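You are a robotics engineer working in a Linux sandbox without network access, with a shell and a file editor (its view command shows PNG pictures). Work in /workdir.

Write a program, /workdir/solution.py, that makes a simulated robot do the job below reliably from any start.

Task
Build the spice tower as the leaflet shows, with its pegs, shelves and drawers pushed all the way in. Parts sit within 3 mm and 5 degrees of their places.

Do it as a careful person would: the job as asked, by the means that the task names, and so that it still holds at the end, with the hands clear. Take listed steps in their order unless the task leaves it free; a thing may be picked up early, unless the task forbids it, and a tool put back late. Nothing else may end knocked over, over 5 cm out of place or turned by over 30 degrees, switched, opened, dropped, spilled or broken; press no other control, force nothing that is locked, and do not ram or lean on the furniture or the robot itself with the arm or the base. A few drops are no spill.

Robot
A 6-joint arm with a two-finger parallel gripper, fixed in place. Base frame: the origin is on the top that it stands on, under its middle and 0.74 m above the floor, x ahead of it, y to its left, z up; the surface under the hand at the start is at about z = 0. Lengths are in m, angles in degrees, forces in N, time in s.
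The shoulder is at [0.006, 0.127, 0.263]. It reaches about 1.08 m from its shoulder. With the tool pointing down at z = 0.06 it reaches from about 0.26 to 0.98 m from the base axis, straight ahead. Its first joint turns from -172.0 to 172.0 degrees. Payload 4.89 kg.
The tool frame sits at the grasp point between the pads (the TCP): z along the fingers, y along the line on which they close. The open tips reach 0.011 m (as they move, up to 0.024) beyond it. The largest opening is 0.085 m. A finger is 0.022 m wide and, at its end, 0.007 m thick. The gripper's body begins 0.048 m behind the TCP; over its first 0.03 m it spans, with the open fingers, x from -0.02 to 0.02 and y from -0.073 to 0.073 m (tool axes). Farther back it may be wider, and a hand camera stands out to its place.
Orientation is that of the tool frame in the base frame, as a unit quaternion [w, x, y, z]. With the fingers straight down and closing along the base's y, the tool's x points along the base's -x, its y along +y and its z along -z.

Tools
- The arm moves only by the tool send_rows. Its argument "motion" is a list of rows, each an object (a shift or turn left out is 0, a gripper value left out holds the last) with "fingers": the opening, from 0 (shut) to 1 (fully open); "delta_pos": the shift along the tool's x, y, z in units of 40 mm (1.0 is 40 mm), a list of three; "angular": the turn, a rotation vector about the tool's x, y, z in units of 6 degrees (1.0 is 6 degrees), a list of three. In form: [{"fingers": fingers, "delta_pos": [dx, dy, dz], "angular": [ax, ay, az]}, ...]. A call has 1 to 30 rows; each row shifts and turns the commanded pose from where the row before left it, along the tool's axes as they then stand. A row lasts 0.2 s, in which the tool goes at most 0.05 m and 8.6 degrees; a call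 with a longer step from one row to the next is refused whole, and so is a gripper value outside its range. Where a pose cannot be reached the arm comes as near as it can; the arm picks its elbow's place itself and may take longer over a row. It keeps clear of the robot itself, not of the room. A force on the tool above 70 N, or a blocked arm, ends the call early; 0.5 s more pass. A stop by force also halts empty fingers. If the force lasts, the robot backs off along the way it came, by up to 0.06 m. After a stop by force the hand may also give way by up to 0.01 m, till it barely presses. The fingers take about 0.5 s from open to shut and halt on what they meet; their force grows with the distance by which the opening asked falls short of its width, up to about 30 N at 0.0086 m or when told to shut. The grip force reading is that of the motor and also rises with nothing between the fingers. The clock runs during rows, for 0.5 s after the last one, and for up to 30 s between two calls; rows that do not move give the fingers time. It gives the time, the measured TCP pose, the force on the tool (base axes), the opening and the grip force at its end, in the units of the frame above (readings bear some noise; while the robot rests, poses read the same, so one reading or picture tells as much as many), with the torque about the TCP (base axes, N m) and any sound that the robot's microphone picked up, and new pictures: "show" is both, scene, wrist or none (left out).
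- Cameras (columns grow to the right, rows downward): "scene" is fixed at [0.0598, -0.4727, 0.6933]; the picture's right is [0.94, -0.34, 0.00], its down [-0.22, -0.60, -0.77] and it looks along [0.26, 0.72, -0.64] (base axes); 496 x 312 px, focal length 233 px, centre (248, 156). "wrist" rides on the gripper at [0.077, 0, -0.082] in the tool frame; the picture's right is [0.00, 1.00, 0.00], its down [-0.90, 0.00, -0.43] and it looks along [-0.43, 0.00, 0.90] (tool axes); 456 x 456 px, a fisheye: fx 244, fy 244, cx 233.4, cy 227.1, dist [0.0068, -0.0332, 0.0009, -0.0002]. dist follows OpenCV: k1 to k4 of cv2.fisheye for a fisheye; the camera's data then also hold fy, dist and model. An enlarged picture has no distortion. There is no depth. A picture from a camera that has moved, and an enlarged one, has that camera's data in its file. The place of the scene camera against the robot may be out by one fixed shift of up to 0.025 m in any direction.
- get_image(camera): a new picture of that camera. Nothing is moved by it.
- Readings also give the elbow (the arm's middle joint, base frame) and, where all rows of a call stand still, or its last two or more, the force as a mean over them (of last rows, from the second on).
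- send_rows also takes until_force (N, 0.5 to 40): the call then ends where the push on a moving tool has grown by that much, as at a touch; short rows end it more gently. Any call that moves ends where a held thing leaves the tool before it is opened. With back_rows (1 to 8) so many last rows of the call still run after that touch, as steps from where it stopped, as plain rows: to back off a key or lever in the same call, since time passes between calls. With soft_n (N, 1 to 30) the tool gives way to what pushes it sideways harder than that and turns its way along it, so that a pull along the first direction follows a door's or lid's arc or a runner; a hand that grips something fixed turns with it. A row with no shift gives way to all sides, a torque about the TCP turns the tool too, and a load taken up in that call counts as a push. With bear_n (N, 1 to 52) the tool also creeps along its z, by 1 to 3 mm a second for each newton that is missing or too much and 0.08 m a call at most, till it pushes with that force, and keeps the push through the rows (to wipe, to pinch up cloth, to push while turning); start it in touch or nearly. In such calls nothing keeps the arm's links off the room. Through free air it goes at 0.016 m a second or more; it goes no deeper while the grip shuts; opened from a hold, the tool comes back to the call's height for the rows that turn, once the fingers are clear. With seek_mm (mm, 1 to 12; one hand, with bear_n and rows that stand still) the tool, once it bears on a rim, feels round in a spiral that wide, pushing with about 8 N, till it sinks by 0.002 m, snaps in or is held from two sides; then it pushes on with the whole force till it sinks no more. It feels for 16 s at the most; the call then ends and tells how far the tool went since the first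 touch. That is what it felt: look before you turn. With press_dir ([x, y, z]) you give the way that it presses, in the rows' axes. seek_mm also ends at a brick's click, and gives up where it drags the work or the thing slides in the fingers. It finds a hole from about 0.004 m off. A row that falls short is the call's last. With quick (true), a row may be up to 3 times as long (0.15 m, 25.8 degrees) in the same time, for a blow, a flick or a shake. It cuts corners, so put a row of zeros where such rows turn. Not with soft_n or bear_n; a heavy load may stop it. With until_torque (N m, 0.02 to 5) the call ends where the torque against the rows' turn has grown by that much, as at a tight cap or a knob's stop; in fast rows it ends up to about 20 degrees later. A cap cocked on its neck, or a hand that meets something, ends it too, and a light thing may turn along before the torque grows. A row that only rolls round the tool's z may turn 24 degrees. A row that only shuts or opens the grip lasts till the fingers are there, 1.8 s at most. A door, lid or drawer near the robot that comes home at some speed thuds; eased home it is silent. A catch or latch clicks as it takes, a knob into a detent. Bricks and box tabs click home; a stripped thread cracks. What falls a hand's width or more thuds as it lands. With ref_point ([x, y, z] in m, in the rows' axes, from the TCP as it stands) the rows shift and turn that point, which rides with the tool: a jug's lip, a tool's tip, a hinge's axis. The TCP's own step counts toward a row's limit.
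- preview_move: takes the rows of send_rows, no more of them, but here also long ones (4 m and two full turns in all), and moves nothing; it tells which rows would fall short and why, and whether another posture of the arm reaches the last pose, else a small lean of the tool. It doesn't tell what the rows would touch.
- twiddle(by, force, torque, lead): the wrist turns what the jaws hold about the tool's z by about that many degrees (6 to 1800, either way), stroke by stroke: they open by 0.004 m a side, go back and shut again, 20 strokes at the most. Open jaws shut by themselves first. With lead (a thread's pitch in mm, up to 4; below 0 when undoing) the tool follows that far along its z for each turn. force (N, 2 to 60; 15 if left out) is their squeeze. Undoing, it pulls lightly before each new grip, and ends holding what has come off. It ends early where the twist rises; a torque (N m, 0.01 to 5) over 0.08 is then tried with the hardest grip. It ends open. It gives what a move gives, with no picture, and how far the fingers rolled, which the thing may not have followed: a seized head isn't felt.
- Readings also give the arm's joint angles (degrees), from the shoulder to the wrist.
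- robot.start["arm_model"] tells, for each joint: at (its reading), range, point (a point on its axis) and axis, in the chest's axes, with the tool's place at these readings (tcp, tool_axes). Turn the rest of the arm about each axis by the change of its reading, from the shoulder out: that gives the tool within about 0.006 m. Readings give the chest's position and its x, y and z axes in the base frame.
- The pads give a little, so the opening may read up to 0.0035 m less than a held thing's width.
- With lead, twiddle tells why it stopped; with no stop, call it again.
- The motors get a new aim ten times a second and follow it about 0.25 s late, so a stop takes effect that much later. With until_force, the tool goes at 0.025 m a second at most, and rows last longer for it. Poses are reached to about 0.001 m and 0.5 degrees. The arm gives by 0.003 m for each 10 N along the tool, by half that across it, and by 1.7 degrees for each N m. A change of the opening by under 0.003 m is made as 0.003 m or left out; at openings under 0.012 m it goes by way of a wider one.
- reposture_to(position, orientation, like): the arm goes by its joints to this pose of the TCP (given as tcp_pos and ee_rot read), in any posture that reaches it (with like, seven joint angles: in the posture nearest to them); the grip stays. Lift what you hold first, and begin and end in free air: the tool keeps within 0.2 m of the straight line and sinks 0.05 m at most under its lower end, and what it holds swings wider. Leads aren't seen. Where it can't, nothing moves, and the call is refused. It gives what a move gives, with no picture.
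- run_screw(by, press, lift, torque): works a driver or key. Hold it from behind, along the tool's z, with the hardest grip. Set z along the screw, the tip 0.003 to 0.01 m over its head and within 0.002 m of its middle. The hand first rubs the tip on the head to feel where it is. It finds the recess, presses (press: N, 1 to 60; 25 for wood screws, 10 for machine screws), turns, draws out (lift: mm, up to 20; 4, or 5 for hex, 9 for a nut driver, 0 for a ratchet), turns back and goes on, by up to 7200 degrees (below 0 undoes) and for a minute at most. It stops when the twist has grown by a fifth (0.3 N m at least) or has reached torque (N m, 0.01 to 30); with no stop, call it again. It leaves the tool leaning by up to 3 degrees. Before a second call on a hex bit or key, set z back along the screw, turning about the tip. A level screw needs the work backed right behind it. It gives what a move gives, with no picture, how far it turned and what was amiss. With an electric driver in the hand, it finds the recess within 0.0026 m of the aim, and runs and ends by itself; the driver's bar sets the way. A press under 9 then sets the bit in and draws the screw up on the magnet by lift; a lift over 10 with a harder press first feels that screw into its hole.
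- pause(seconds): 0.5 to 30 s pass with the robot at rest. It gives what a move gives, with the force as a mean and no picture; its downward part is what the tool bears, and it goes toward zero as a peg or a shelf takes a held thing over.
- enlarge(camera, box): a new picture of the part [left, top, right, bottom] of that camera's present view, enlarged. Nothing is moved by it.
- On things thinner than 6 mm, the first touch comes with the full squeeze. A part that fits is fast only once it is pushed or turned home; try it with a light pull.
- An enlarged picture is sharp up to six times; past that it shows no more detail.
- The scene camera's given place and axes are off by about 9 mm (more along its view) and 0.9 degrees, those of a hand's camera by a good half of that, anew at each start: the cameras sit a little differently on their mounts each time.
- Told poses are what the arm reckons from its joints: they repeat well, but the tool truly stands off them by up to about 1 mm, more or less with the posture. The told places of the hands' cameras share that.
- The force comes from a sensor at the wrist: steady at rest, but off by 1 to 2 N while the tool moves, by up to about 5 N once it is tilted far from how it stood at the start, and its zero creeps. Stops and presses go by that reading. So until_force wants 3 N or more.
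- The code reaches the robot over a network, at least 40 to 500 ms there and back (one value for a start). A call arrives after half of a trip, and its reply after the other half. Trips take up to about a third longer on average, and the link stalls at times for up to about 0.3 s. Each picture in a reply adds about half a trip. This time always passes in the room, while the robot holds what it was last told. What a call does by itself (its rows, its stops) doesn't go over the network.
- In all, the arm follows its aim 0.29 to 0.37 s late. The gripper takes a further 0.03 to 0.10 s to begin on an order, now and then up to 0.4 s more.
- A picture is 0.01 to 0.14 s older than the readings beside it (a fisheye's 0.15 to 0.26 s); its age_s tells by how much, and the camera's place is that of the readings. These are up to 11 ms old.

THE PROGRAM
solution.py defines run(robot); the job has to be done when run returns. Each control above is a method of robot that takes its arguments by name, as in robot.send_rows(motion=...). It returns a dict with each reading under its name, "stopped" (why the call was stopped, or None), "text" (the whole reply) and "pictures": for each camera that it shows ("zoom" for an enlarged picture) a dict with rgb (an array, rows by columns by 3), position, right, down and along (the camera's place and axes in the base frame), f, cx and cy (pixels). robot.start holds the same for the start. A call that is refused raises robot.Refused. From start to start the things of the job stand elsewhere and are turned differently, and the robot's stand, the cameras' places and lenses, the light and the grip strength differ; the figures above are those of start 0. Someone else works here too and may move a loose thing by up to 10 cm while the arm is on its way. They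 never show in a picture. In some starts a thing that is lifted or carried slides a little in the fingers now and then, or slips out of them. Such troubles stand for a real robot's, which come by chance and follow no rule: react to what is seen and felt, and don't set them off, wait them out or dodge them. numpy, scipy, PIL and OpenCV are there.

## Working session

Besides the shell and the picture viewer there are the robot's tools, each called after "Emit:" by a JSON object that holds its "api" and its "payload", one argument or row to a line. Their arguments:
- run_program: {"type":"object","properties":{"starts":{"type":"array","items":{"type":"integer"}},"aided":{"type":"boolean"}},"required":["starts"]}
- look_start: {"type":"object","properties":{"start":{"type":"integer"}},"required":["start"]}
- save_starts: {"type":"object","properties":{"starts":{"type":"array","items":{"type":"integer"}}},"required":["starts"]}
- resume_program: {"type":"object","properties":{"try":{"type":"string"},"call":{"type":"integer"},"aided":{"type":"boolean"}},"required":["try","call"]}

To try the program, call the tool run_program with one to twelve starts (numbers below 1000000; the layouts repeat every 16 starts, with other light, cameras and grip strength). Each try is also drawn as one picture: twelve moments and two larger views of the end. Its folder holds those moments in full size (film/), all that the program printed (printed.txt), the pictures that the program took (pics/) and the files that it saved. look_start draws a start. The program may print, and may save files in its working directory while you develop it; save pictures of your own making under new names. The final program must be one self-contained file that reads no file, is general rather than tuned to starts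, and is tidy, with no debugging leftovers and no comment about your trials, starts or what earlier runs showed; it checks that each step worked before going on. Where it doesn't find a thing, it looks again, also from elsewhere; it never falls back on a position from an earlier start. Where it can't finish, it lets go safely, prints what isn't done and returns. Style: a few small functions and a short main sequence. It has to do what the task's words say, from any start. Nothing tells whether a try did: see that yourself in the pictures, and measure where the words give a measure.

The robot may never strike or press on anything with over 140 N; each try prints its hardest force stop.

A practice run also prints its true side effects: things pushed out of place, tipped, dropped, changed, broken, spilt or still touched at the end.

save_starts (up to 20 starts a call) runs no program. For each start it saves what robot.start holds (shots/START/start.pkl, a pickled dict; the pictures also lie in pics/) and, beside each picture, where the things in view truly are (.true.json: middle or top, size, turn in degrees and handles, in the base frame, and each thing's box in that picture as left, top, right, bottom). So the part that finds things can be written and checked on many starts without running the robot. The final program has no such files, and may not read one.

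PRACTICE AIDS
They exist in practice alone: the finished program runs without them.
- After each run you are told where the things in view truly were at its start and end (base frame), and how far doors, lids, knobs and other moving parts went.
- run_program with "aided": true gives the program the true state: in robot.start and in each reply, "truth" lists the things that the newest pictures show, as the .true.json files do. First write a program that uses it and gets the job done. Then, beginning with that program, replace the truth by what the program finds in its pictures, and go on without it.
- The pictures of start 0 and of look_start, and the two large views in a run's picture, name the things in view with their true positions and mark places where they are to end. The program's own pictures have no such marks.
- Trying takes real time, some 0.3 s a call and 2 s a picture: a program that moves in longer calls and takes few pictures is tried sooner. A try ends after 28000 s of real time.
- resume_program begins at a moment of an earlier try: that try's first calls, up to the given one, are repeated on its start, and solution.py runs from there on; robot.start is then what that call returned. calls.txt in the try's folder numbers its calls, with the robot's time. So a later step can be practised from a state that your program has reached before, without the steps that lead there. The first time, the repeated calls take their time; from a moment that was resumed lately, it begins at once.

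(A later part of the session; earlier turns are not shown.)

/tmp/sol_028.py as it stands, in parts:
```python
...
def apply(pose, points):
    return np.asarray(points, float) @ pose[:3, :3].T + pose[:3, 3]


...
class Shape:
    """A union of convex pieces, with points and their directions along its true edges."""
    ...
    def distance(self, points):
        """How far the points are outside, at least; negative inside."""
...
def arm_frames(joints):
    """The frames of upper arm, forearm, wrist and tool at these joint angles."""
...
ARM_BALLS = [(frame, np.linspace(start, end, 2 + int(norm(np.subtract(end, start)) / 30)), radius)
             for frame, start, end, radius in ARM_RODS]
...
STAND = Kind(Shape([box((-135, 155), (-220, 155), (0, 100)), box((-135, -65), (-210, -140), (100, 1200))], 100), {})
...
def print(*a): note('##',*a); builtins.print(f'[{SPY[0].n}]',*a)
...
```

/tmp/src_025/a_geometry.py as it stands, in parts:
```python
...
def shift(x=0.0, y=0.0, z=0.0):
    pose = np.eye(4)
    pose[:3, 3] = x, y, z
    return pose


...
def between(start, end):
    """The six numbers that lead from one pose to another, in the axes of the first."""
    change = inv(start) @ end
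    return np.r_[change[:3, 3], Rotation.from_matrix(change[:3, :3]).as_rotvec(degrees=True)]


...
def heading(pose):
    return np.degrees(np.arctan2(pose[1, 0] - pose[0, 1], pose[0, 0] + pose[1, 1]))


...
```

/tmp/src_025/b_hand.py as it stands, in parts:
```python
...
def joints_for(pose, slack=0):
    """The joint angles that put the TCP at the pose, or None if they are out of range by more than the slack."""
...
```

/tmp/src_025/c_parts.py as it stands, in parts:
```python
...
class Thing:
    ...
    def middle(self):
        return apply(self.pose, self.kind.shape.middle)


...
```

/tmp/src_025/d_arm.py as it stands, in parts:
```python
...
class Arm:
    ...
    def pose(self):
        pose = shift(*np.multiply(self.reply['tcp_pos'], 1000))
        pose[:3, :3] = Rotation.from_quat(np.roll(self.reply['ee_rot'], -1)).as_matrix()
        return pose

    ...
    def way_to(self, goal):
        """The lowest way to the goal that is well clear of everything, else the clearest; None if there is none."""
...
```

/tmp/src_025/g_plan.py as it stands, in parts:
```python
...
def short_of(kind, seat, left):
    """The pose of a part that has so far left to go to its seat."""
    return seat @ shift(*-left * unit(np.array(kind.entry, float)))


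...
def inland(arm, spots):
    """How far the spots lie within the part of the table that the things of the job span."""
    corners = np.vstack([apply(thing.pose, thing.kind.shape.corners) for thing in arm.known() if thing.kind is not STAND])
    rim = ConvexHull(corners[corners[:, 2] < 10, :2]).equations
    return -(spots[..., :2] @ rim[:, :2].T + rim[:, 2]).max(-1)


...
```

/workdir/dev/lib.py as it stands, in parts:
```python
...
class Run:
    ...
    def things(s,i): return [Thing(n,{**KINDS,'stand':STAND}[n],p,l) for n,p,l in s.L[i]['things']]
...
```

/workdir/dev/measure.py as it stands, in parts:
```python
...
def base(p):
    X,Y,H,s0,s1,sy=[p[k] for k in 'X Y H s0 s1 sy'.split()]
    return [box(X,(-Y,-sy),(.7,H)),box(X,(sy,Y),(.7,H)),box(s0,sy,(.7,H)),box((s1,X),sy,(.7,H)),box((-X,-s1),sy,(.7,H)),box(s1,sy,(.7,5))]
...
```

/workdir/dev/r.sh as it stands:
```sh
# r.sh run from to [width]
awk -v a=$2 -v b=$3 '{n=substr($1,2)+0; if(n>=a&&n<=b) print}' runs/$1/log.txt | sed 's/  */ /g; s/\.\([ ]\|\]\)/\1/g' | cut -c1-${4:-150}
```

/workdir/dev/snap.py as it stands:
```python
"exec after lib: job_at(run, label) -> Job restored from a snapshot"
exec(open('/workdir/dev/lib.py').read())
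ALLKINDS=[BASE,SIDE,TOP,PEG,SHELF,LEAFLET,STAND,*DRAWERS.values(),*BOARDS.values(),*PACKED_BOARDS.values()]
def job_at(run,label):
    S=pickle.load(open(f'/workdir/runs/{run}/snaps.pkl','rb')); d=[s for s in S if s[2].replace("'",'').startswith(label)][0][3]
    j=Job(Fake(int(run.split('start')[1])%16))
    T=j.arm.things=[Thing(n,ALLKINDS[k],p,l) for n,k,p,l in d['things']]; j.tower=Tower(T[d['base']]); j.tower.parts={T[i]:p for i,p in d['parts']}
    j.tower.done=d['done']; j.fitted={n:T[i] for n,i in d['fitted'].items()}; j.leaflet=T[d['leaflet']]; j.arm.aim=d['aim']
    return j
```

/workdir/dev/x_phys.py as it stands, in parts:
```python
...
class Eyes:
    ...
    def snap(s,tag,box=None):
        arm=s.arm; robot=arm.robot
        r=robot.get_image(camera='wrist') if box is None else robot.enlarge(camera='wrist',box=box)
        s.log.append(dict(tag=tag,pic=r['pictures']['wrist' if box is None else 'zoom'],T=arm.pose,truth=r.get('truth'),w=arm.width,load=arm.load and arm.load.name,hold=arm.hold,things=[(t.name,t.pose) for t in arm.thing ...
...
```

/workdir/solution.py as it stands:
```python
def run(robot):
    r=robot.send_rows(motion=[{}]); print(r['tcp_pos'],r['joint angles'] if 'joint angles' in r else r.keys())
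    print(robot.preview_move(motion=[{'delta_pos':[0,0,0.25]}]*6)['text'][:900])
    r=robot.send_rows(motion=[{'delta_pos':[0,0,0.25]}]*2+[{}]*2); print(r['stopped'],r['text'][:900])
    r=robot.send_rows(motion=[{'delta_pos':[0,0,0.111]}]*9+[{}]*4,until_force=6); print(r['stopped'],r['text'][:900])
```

```bash
cd /workdir; cp /tmp/sol_028.py solution.py; ls runs/030_start1021/film; cat > /tmp/a.py <<'EOF'
exec(open('/workdir/dev/snap.py').read())
np.set_printoptions(precision=1,suppress=True,linewidth=200)
j=job_at('028_start1021','g[5]'); arm=j.arm
for q in ([-49.5, 47.5, 74.7, 107.0, 76.1, -137.9],[-49.1, 48.5, 76.0, 109.4, 76.0, -137.5],[-48.4, 50.5, 78.3, 114.3, 75.8, -136.7]):
    F=arm_frames(np.array(q)); print('tcp',F[3][:3,3],'elbow',F[1][:3,3],'wrist',F[2][:3,3])
    for t in j.tower.parts:
        print('  ',t.name,[round(t.kind.shape.distance(apply(inv(t.pose)@F[k],c)).min()) for k,c,r in ARM_BALLS],[r for _,_,r in ARM_BALLS])
F=arm_frames(np.array([-109.9, 19.0, 124.8, 144.3, 89.5, 37.5]))
print([[round(Shape([p],50).distance(apply(F[k],c)).min()) for k,c,r in ARM_BALLS] for p in STAND.shape.pieces])
EOF
python3 /tmp/a.py
```

```text
00_0s.png
01_31s.png
02_64s.png
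03_88s.png
04_122s.png
05_190s.png
06_243s.png
07_319s.png
08_398s.png
09_496s.png
10_617s.png
11_725s.png
tcp [ 647.7 -392.3   88.3] elbow [ 263.5 -238.3  550.1] wrist [ 478.9 -490.5  341.2]
   side [545, 415, 404, 141, 134, 157, 157] [85, 55, 62, 45, 46, 46, 44]
   side [603, 460, 437, 118, 117, 166, 149] [85, 55, 62, 45, 46, 46, 44]
   top [523, 414, 406, 123, 122, 160, 138] [85, 55, 62, 45, 46, 46, 44]
   peg [548, 412, 406, 151, 148, 168, 186] [85, 55, 62, 45, 46, 46, 44]
   peg [610, 466, 448, 127, 125, 182, 180] [85, 55, 62, 45, 46, 46, 44]
tcp [ 648.6 -385.5   69.8] elbow [ 268.4 -240.6  544.6] wrist [ 479.9 -484.8  322.6]
   side [546, 410, 396, 123, 116, 145, 152] [85, 55, 62, 45, 46, 46, 44]
   side [604, 455, 430, 99, 99, 157, 146] [85, 55, 62, 45, 46, 46, 44]
   top [524, 410, 399, 104, 102, 143, 135] [85, 55, 62, 45, 46, 46, 44]
   peg [548, 407, 399, 132, 130, 155, 184] [85, 55, 62, 45, 46, 46, 44]
   peg [610, 460, 441, 108, 106, 172, 180] [85, 55, 62, 45, 46, 46, 44]
tcp [ 650.4 -373.8   35.5] elbow [ 277.7 -245.2  533.3] wrist [ 480.6 -473.7  287.7]
   side [547, 398, 382, 89, 83, 123, 147] [85, 55, 62, 45, 46, 46, 44]
   side [605, 444, 416, 65, 63, 143, 145] [85, 55, 62, 45, 46, 46, 44]
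   top [525, 400, 385, 68, 68, 113, 135] [85, 55, 62, 45, 46, 46, 44]
   peg [549, 396, 384, 97, 96, 133, 183] [85, 55, 62, 45, 46, 46, 44]
   peg [611, 449, 426, 75, 71, 156, 180] [85, 55, 62, 45, 46, 46, 44]
[[163, 167, 565, 281, 277, 298, 316], [236, 210, 103, 53, 133, 216, 292]]
```

View /workdir/runs/030_start1021/film.png

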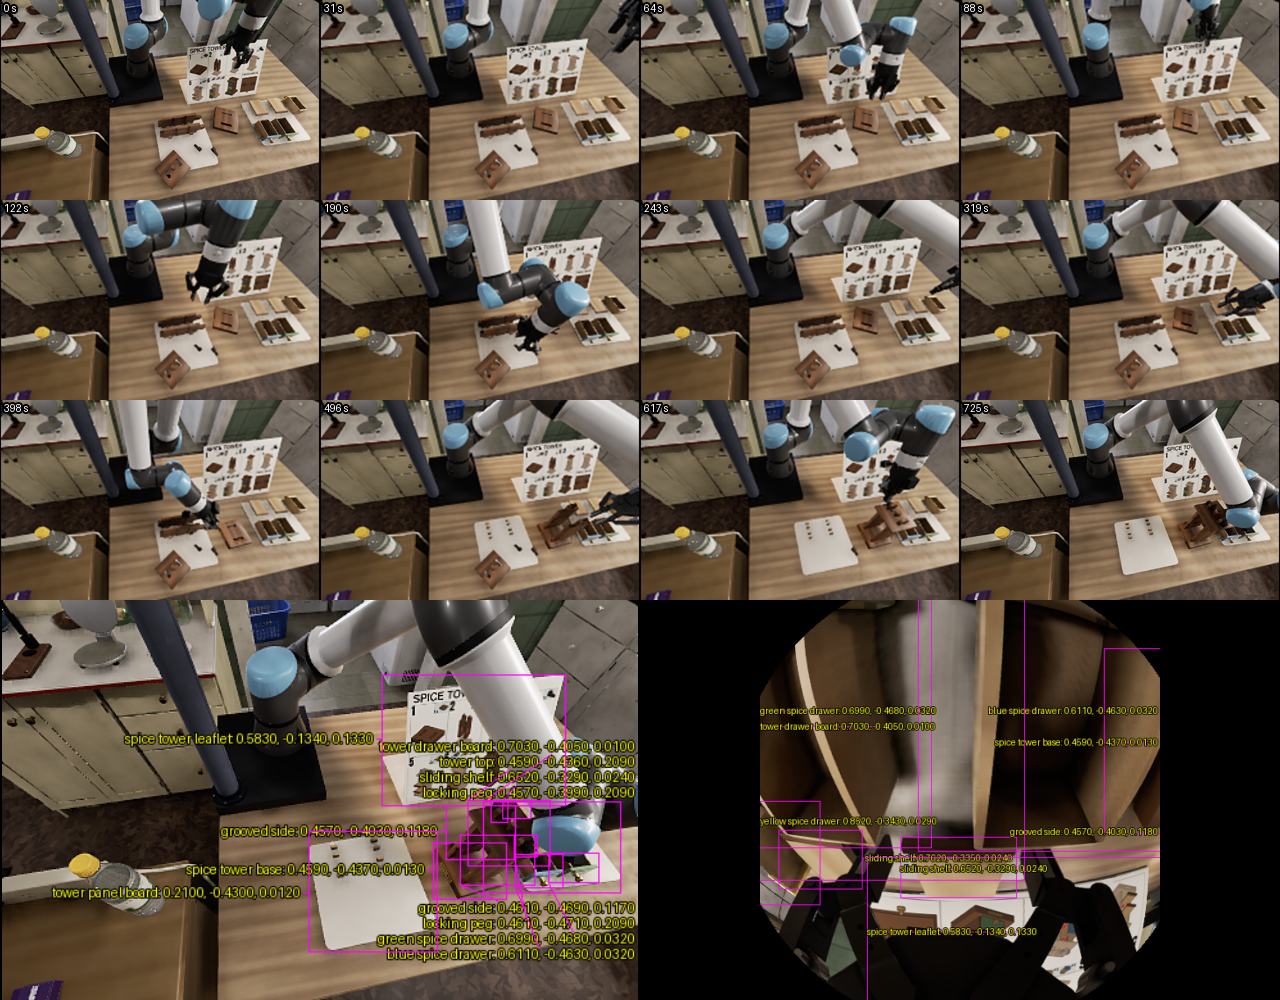

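```bash
cd /workdir; cat > /tmp/a.py <<'EOF'
exec(open('/workdir/dev/snap.py').read())
np.set_printoptions(precision=1,suppress=True,linewidth=200)
j=job_at('028_start1021','g[5]'); arm=j.arm
print(j.tower.base.pose[:3,3],heading(j.tower.base.pose))
F=arm_frames(np.array([-48.4, 50.5, 78.3, 114.3, 75.8, -136.7]))
for t in j.tower.parts:
    P=apply(inv(F[1])@t.pose,t.kind.shape.corners)-(0,0,392)
    k=np.argsort(norm(P*(1,0,1),axis=1))[:4]
    print(t.name,t.middle,P[k].round().tolist())
EOF
python3 /tmp/a.py; python3 - <<'EOF'
import cv2
a=cv2.imread('/workdir/runs/030_start1021/film/11_725s.png'); b=cv2.imread('/workdir/runs/030_start1021/film/05_190s.png'); print(a.shape)
h,w=a.shape[:2]
A=cv2.resize(a[int(h*.3):int(h*.8),int(w*.6):w],None,fx=3,fy=3,interpolation=cv2.INTER_CUBIC); B=cv2.resize(b[int(h*.2):int(h*.7),int(w*.4):int(w*.4)+w-int(w*.6)],None,fx=3,fy=3,interpolation=cv2.INTER_CUBIC)
import numpy as np
n=min(len(A),len(B)); cv2.imwrite('/workdir/view/a.png',np.hstack([A[:n],B[:n]]))
EOF
```

```text
[ 460.7 -436.2   -1. ] -87.10864024318208
side [ 458.7 -403.1  115.2] [[85.0, 37.0, -4.0], [87.0, 39.0, 2.0], [89.0, 42.0, -9.0], [93.0, 46.0, -5.0]]
side [ 462.4 -469.2  116.2] [[52.0, -4.0, 35.0], [56.0, 1.0, 30.0], [62.0, -23.0, 24.0], [54.0, -2.0, 42.0]]
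top [ 459.8 -435.9  207.2] [[70.0, 8.0, 11.0], [70.0, 12.0, 11.0], [71.0, 5.0, 10.0], [72.0, 15.0, 9.0]]
peg [ 458.3 -400.4  207.5] [[97.0, 23.0, 10.0], [98.0, 29.0, 5.0], [99.0, 40.0, -9.0], [100.0, 18.0, 7.0]]
peg [ 461.7 -471.3  207.6] [[53.0, -19.0, 48.0], [58.0, -30.0, 42.0], [60.0, -10.0, 40.0], [65.0, -21.0, 33.0]]
(400, 640, 3)
```

View /workdir/view/a.png

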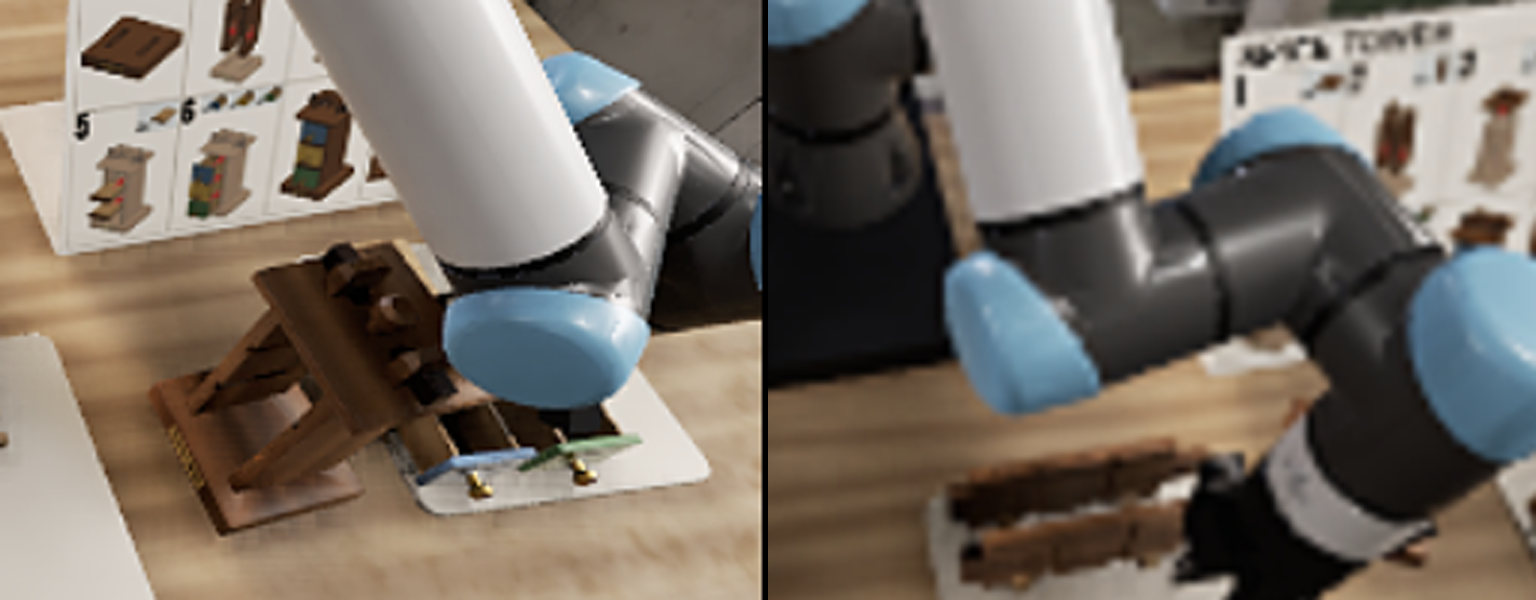

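```bash
cd /workdir; dev/r.sh 028_start3 190 225 170 | grep -v STEP | cut -d' ' -f1,2,4- ; cat dev/show2.py | head -30
```

```text
[190 p72 ease -0.71 off [ 0.2 0 0.4 -0.1 0.1 0.1] F [ 0.6 -0 -0.4]
[191 p73 confirm peg [48.44] [-0.2 0.3 -0.1 0 -0 -0.1] err[ 0.7 0.1 -0.7] tilt 0.0/0
[194 p74 hold [45.23, 45.23, 45.23, 45.23, 45.23] [-0.3 0 -0.2 -0 0 -0 ] err[ 0.7 -0.5 -0.3] tilt 0.3/0
[194 p74 insert
[197 p75 tower [48.11, 48.11] [ 0.8 -0.3 0 -0 -0.1 -0 ] err[ 0.7 0.4 -0.3] tilt 0.0/0
[198 p76 hold [1.23, 25.25, 1.23, 0.23, 25.25] [-0.3 -0 4.1 0 0 0 ] err[0.5 0.2 0.2] tilt 0.2/4
[200 p77 hold [24.25, 24.25, 24.25, 24.25, 25.26] [-0.3 -0 4.1 -0 -0 0 ] err[ 0.5 0.5 -0 ] tilt 0.2/4
[201 p78 tower [19.15, 35.14] [ 9.1 0.3 0.5 0 0.1 -0 ] err[-2.2 8.1 0.2] tilt 0.1/0
[207 p78 ease 0.16 off [ 0.1 -0 0 0.2 -0 0.1] F [-0 0.8 -0.7] [ 0.3 0.7 -0.2] [-0.4 0.3 -0.3] [-0.1 0.1 -0.2] [-0 0.1 -0 ]
[209 p78 done w 25.90
[209 p78 push_home
[212 p79 tower [17.1, 51.1] [-9.6 0.3 -1 0 -0 -0.2] err[ 0.3 -0.1 -0.8] tilt 0.1/0
[217 p79 ease 0.40 off [ 0.3 -0.1 0.1 -0.1 0 -0 ] F [-0.1 -0.4 0.1] [-0.3 0.2 0.2] [ 0 -0.3 0.2] [-0.1 -0.2 0.2]
[219 p79 done w 0.00
[223 p81 tower [41.26, 41.26] [-0.5 0 -0.4 -0 0 0.1] err[ 0.4 -0.6 -1.2] tilt 0.1/0
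[223 p81 tower [40.29, 40.29] [ 0.2 -0.7 0.3 -0.1 -0.1 -0.1] err[ 1 -0.3 -0.9] tilt 0.1/0
[223 p81 inspect peg [5.34, 0.33] False err[ 21.5 44.4 200.9] tilt 0.1/90
[223 p81 ## Setback: the peg is not in its place.
"show2.py run:i ... : pictures of several runs with the believed things drawn in (raw with r suffix)"
exec(open('/workdir/dev/lib.py').read())
ims=[]; RS={}
for a in sys.argv[1:]:
    r,i=a.split(':'); raw=i.endswith('r'); i=int(i.rstrip('r')); R=RS[r]=RS.get(r) or Run(r)
    p=R.pic(i); e=R.L[i]; T=R.things(i); n=R.L[min(i+1,len(R.L)-1)]
    it=[(t.kind.shape,t.pose) for t in T if not t.lost and t.name not in ('stand',*BOARDS) and not (t.name==e['load'])]
    if e['load']: it.append((KINDS[e['load']].shape,e['T']@(n['hold'] if n['load'] else e['hold'])))
    im=overlay(p,[] if raw else it); cv2.putText(im,f"{a} {e['tag']}",(4,14),0,.5,(255,0,255),1); ims.append(im)
tile(ims,min(3,len(ims)))
```

```bash
cd /workdir; python3 dev/show2.py 028_start3:78 028_start3:78r 028_start3:79 028_start3:80r
```

```text
(no output)
```

View /workdir/view/a.png

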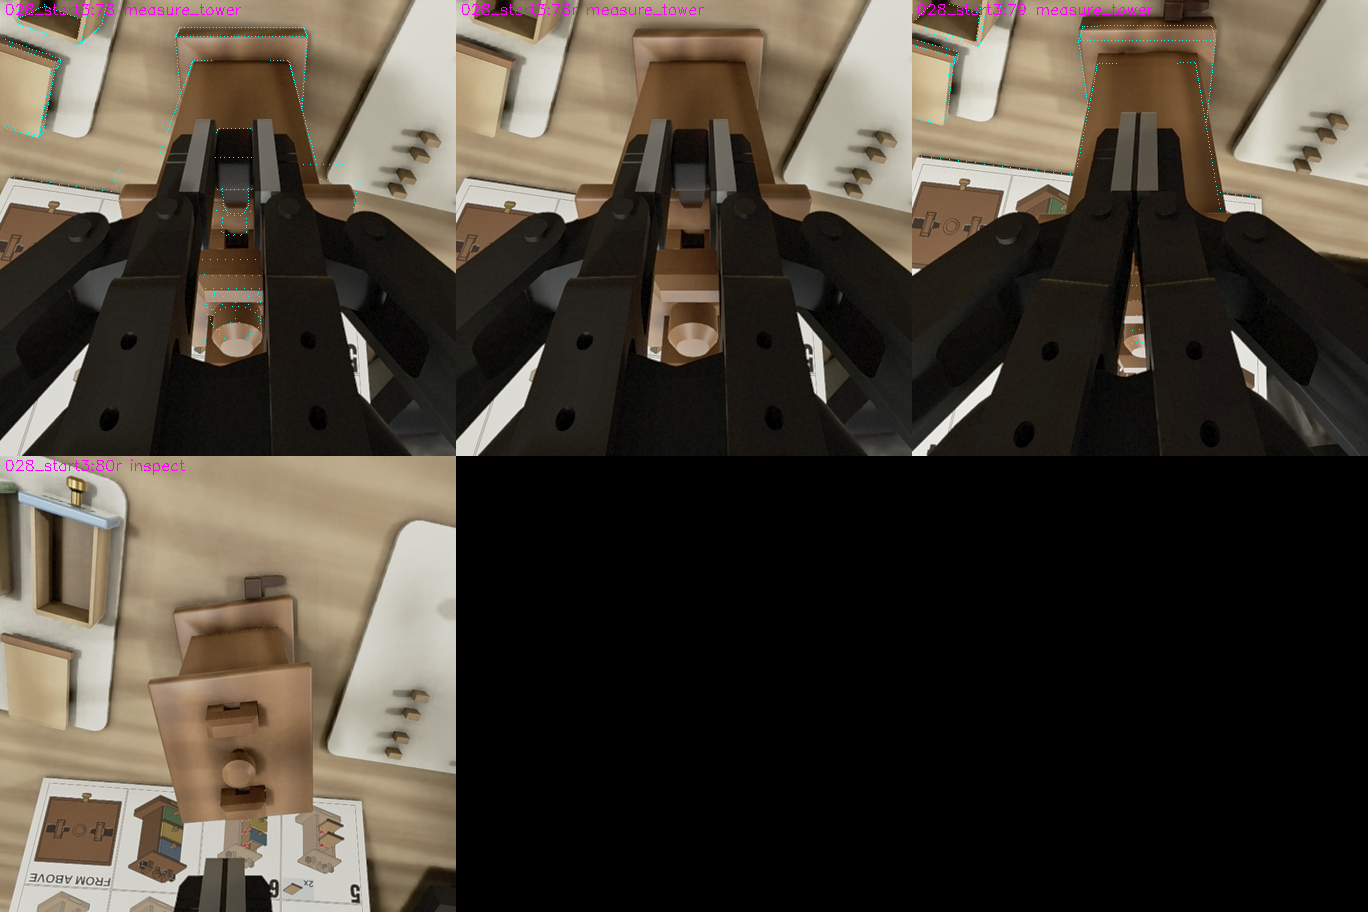

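```bash
cd /workdir; dev/r.sh 028_start14 385 600 150 | grep -E "take|##|spot|ease|lay_down" | cut -d' ' -f1,2,4- | cut -c1-110 | head -60
```

```text
[388 p132 ease 2.92 off [-0.1 -0.3 0 0.2 0 0.1] F [-0.5 -0.4 -0.4] [ 0.3 -0.2 -0.1] [ 0.4 0.3 -1.3] [ 0.7 -0.6
[394 p134 take shelf 1
[399 p135 ease 37.68 off [ 0 0 0 -0 -0 0] F [ 0 0.2 -2.7]
[401 p135 ## Setback: the fingers met something on their way to the shelf.
[405 p137 take shelf 1
[410 p138 ease 36.36 off [ 0 0 0 -0 -0 0] F [ 0.1 -1.7 -1.6]
[412 p138 ## Setback: the fingers met something on their way to the shelf.
[416 p140 take shelf 2
[421 p141 ease 29.86 off [ 0 -0 -0 -0 0 0] F [-0.3 -1.2 -1.2]
[423 p141 ## Setback: the fingers met something on their way to the shelf.
[427 p143 take shelf 2
[432 p144 ease 28.66 off [ 0 0 0 0 -0 -0] F [-0.4 -1.2 -1 ]
[434 p144 ## Setback: the fingers met something on their way to the shelf.
[438 p146 take shelf 3
[443 p147 ease -0.21 off [ 0 -0.1 0.1 0.1 -0 -0.1] F [ 1 -0.4 -0.5]
[447 p149 lay_down
[454 p150 ease 1.67 off [ 0 0 0 -0 -0 -0] F [-0.6 0.4 1.3] [-0.1 0.9 0.8] [ 0.3 -1.2 -2.9]
[460 p152 take shelf 3
[465 p153 ease -0.04 off [ 0.2 0.1 0 -0 0 -0.1] F [0.2 0.7 0.7]
[469 p155 lay_down
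[475 p156 ease 1.56 off [-0 0 0 -0 0 0] F [ 0.3 0.3 -0.6] [-0.5 0.6 -1.4] [ 0.2 0.7 -4.8]
[481 p158 take shelf 4
[486 p159 ease 0.29 off [-0.1 -0.4 -0.2 0 0 -0.1] F [-1 -0.5 0.9]
[490 p161 lay_down
[496 p162 ease 1.59 off [-0 -0 0 -0 0 -0] F [-0.4 0.3 -0.6] [-0.5 -0.3 -1.8] [-0.5 1.1 -5.7]
[502 p164 take shelf 4
[507 p165 ease -0.26 off [-0.1 0.4 0.2 0.1 -0.2 0 ] F [0.3 1.1 0.1]
[511 p167 lay_down
[517 p168 ease 1.48 off [-0 0 0 0 0 0] F [ 0.3 -1.1 0.1] [ 0.2 -0.1 -0.9] [ 1 1.1 -3.8]
[523 p170 take shelf 13
[528 p171 ease 0.91 off [ 0.3 -0 -0.5 -0 -0.2 -0 ] F [ 0.3 -0.1 -0.1]
[532 p173 lay_down
[538 p174 ease 2.17 off [-0 -0 0 -0 -0 0] F [0.5 0.1 0.6] [ 1.1 0.3 -2.2] [ 1.7 -0.7 -4.7]
[540 p174 ## Setback: the shelf cannot be taken the right way.
[544 p176 take shelf 13
[549 p177 ease -0.53 off [0.1 0.1 0.3 0.1 0 0.1] F [-0.3 -0.3 -0.1]
[553 p179 lay_down
[558 p180 ease 2.12 off [-0.2 0.1 -0.4 0.1 0 0 ] F [-0.1 0.3 0.1] [-0 -0.3 -3 ]
[564 p182 take shelf 14
[570 p183 ease -0.12 off [ 0.4 -0.3 0.1 -0 -0.1 0 ] F [-1.2 -0.6 0.5]
[574 p185 lay_down
[580 p186 ease 1.70 off [ 0 0 0 -0 -0 0] F [-0.1 -0.8 -0.1] [ 1 -1.6 -0.1] [ 1.6 0.2 -4.1]
[586 p188 take shelf 14
[591 p189 ease -0.52 off [ 0.2 0 0.3 -0.1 0.1 -0.1] F [ 0.5 -0.4 -0.8]
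[594 p190 ## Setback: the shelf slipped out of the fingers.
[598 p192 take shelf 23
```

```bash
cd /workdir; cat > /tmp/a.py <<'EOF'
exec(open('/workdir/dev/snap.py').read())
np.set_printoptions(precision=1,suppress=True,linewidth=200)
R=Run('028_start14')
for i,adv in ((135,22.3),(138,23.6),(141,30.1),(144,31.3)):
    T=R.L[i]['T']@shift(z=adv); q=joints_for(T,30); F=arm_frames(q); print(i,T[:3,3],q)
    for t in R.things(i):
        d=[round(t.kind.shape.distance(apply(inv(t.pose)@F[k],c)).min()) for k,c,r in ARM_BALLS]
        if min(np.array(d)-[r for _,_,r in ARM_BALLS])<35:
            P=apply(inv(F[1])@t.pose,t.kind.shape.corners); k=np.argsort(norm(P-(0,0,1)*P[:,2:].clip(0,392),axis=1))[:2]
            print('  ',t.name,d,P[k].round().tolist())
EOF
python3 /tmp/a.py
```

```text
135 [ 736.6 -444.    66.5] [ -47.3   62.5   48.6   97.7   75.2 -133.2]
138 [ 736.1 -443.1   66.5] [ -47.3   62.6   48.5   97.2   75.1 -133.2]
141 [ 736.8 -442.2   67.8] [ -47.7   63.1   47.5   95.5   73.3 -134.3]
144 [ 736.4 -441.9   66.5] [ -47.7   62.9   48.    96.2   73.6 -134. ]
```

```bash
cd /workdir; dev/r.sh 028_start14 394 412 170 | cut -d' ' -f1,2,4-; python3 dev/show2.py 028_start14:135 028_start14:136 028_start14:137r
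```

```text
[394 p134 tower [40.24, 40.24] [-0 -0.6 -0 -0.1 0.1 -0.2] err[-0.6 0.7 -0.5] tilt 0.1/0
[394 p134 tower [40.24, 40.24] [ 1 0.3 0.3 0 -0.2 0.1] err[-0.2 -0.2 -0.2] tilt 0.1/0
[394 p134 inspect shelf [34.33, 34.32] [ 0.1 0.5 0.3 0.3 -0.2 0.2] err[0.5 0.7 0.2] tilt 0.4/0
[394 p134 STEP 6 shelf cpu 184.35
[394 p134 take shelf 1
[397 p135 confirm shelf [36.61] [ 0 1.3 0.7 0.2 0 -0.1] err[ 0.1 1.9 -1 ] tilt 0.2/0
[399 p135 stop stopped in row 3: the force on the tool changed by as much a None
[399 p135 ease 37.68 off [ 0 0 0 -0 -0 0] F [ 0 0.2 -2.7]
[401 p135 ## Setback: the fingers met something on their way to the shelf.
[401 p135 STEP 6 shelf cpu 184.81
[405 p137 take shelf 1
[408 p138 confirm shelf [48.61] [ 0.2 0.3 0.3 0.3 0 -0.1] err[ 0.2 1.1 -0.1] tilt 0.4/0
[410 p138 stop stopped in row 4: the force on the tool changed by as much a None
[410 p138 ease 36.36 off [ 0 0 0 -0 -0 0] F [ 0.1 -1.7 -1.6]
[412 p138 ## Setback: the fingers met something on their way to the shelf.
[412 p138 STEP 6 shelf cpu 186.53
```

View /workdir/view/a.png

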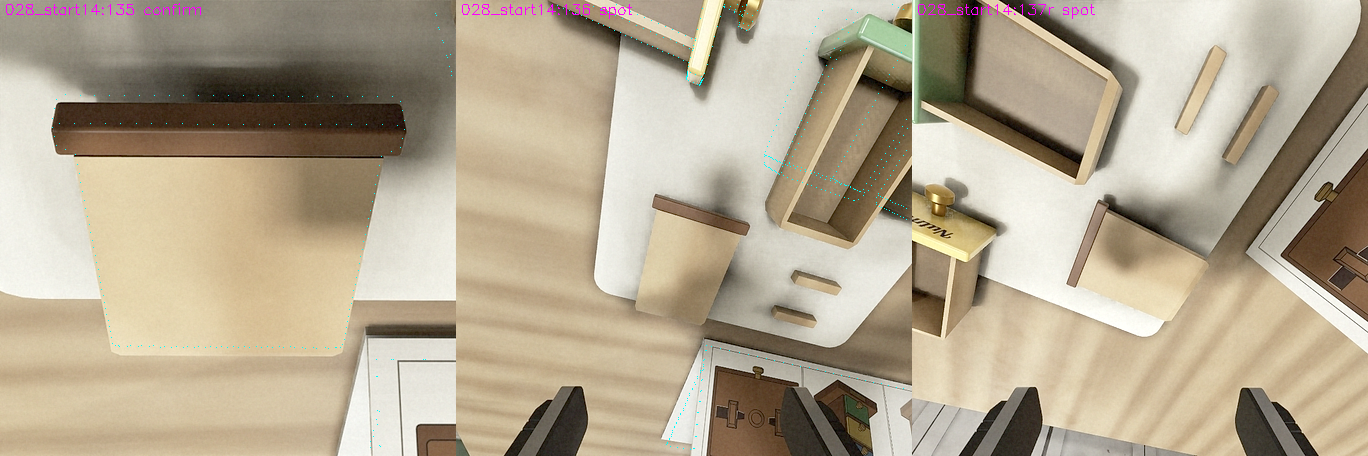

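```bash
cd /workdir; dev/r.sh 028_start59 368 386 170 | cut -d' ' -f1,2,4- | tail -8; sed -n 376,383p runs/028_start59/calls.txt;  cat > /tmp/a.py <<'EOF'
exec(open('/workdir/dev/snap.py').read())
np.set_printoptions(precision=1,suppress=True,linewidth=200)
j=job_at('028_start59','g[4]'); arm=j.arm; R=Run('028_start59')
i=max(k for k,e in enumerate(R.L) if e['load']=='peg'); e=R.L[i]; print(i,e['T'][:3,3]); 
print([(t.name,t.middle.round().tolist()) for t in R.things(i+1) if t.name in('peg','base')])
thing=[t for t in arm.things if t.name=='peg' and t not in j.tower.parts][0]
arm.aim=e['T']; arm.load=thing; arm.hold=e['hold']; arm.grip=min(PEG.grips,key=lambda g:norm(between(shift(),e['hold']@g.pose))); arm.reply['grip_width']=0.014
goal=j.tower.base.pose@short_of(PEG,PLAN[4][2],63)@inv(arm.hold)
for w in arm.way_to(goal): print(w[:3,3],joints_for(w,10), inland(arm,w[:3,3]).round())
EOF
python3 /tmp/a.py
```

```text
[375 p123 ease -0.37 off [-0 -0.3 0.2 0 -0.1 -0.1] F [ 0.2 0.1 -0.8]
[376 p124 confirm peg [51.44] [ 0.2 -0.1 0 -0 0.1 0.1] err[-1.1 0.6 -0.7] tilt 0.1/0
[379 p125 hold [41.24, 41.24, 36.26, 41.24, 43.24] [-0 0.1 -0 -0 0 -0 ] err[-1.1 -0.4 -0.3] tilt 0.2/0
[379 p125 insert
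[381 p125 stop stopped in row 23: the held thing left the tool; the command None
[381 p125 done w 0.00
[381 p125 ## Setback: the peg slipped out of the fingers.
[381 p125 STEP 4 peg cpu 191.34
376 1029.1 s enlarge
377 1031.0 s send_rows
378 1033.1 s send_rows
379 1033.7 s enlarge
380 1040.7 s send_rows
381 1046.1 s send_rows
382 1049.1 s send_rows
383 1049.7 s enlarge
125 [ 157.9 -462.2   58.8]
[('base', [366.0, -423.0, 12.0]), ('peg', [364.0, -387.0, 207.0]), ('peg', [371.0, -520.0, 9.0])]
[ 157.9 -462.2   79.3] [-94.5  21.3 128.1 149.3  90.1 116.4] 79.0
[ 157.7 -465.1  120.1] [-94.5  15.8 126.3 142.   90.1 116.4] 77.0
[ 157.8 -463.2  161.1] [-94.5  10.6 124.5 134.9  90.1 116.4] 78.0
[ 160.9 -464.5  171.1] [-94.1   9.7 123.6 133.1  90.1 111.3] 77.0
[ 164.8 -467.4  172.4] [-93.6  10.  123.  132.8  90.1 104.8] 74.0
[ 168.8 -470.3  173.7] [-93.   10.3 122.3 132.4  90.1  98.3] 72.0
[ 172.9 -473.2  175.1] [-92.5  10.6 121.7 132.1  90.1  91.7] 69.0
[ 177.  -475.9  176.4] [-92.   10.9 121.  131.8  90.1  85.2] 66.0
[ 181.1 -478.7  177.7] [-91.5  11.2 120.3 131.4  90.1  78.7] 63.0
[ 185.4 -481.4  179.1] [-91.   11.5 119.7 131.1  90.1  72.2] 61.0
[ 189.7 -484.   180.4] [-90.5  11.8 119.  130.7  90.1  65.7] 58.0
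[ 194.  -486.6  181.7] [-90.   12.1 118.4 130.4  90.1  59.2] 56.0
[ 198.4 -489.1  183. ] [-89.5  12.4 117.7 130.   90.1  52.7] 53.0
[ 202.8 -491.6  184.4] [-88.9  12.7 117.1 129.7  90.1  46.1] 51.0
[ 207.3 -494.   185.7] [-88.4  13.  116.4 129.3  90.1  39.6] 48.0
[ 211.9 -496.4  187. ] [-87.9  13.3 115.8 129.   90.1  33.1] 46.0
[ 216.5 -498.7  188.3] [-87.4  13.6 115.1 128.6  90.1  26.6] 44.0
[ 221.2 -500.9  189.6] [-86.9  13.9 114.5 128.3  90.1  20.1] 42.0
[ 225.9 -503.1  190.9] [-86.4  14.2 113.8 128.   90.1  13.6] 39.0
[ 230.7 -505.3  192.2] [-85.9  14.6 113.2 127.6  90.1   7.1] 37.0
[ 235.5 -507.3  193.5] [-85.4  14.9 112.5 127.3  90.    0.5] 35.0
[ 240.4 -509.4  194.8] [-84.8  15.2 111.9 126.9  90.   -6. ] 33.0
[ 245.3 -511.3  196.1] [-84.3  15.5 111.2 126.6  90.  -12.5] 31.0
[ 250.2 -513.2  197.4] [-83.8  15.8 110.6 126.2  90.  -19. ] 29.0
[ 255.3 -515.   198.7] [-83.3  16.1 109.9 125.9  90.  -25.5] 27.0
[ 260.3 -516.8  200. ] [-82.8  16.4 109.3 125.5  90.  -32. ] 25.0
[ 265.4 -518.5  201.3] [-82.3  16.7 108.6 125.2  90.  -38.5] 23.0
[ 270.6 -520.2  202.5] [-81.8  17.  108.  124.8  90.  -45.1] 21.0
[ 275.8 -521.7  203.8] [-81.2  17.3 107.3 124.5  90.  -51.6] 20.0
[ 281.  -523.2  205.1] [-80.7  17.6 106.7 124.2  90.  -58.1] 18.0
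[ 286.3 -524.7  206.4] [-80.2  17.9 106.  123.8  90.  -64.6] 17.0
[ 291.6 -526.   207.6] [-79.7  18.2 105.4 123.5  90.  -71.1] 15.0
[ 296.9 -527.3  208.9] [-79.2  18.5 104.7 123.1  90.  -77.6] 14.0
[ 302.3 -528.6  210.1] [-78.7  18.8 104.1 122.8  90.  -84.2] 12.0
[ 307.8 -529.7  211.4] [-78.2  19.1 103.4 122.4  90.  -90.7] 11.0
[ 313.2 -530.8  212.6] [-77.7  19.4 102.8 122.1  90.  -97.2] 10.0
[ 318.7 -531.8  213.9] [ -77.1   19.8  102.1  121.7   90.  -103.7] 9.0
[ 324.3 -532.8  215.1] [ -76.6   20.1  101.5  121.4   90.  -110.2] 8.0
[ 329.8 -533.7  216.4] [ -76.1   20.4  100.8  121.    90.  -116.7] 7.0
[ 335.5 -534.5  217.6] [ -75.6   20.7  100.1  120.7   90.  -123.2] 6.0
[ 341.1 -535.2  218.8] [ -75.1   21.    99.5  120.3   90.  -129.8] 5.0
[ 346.8 -535.8  220.1] [ -74.6   21.3   98.8  120.    90.  -136.3] 4.0
[ 352.5 -536.4  221.3] [ -74.1   21.6   98.2  119.7   90.  -142.8] 4.0
[ 358.2 -536.9  222.5] [ -73.6   21.9   97.5  119.3   90.  -149.3] 3.0
[ 363.9 -537.3  223.7] [ -73.    22.2   96.9  119.    90.  -155.8] 2.0
[ 369.7 -537.7  224.9] [ -72.5   22.5   96.2  118.6   90.  -162.3] 2.0
[ 372.6 -537.8  225.5] [ -72.3   22.7   95.9  118.4   90.  -165.6] 2.0
```

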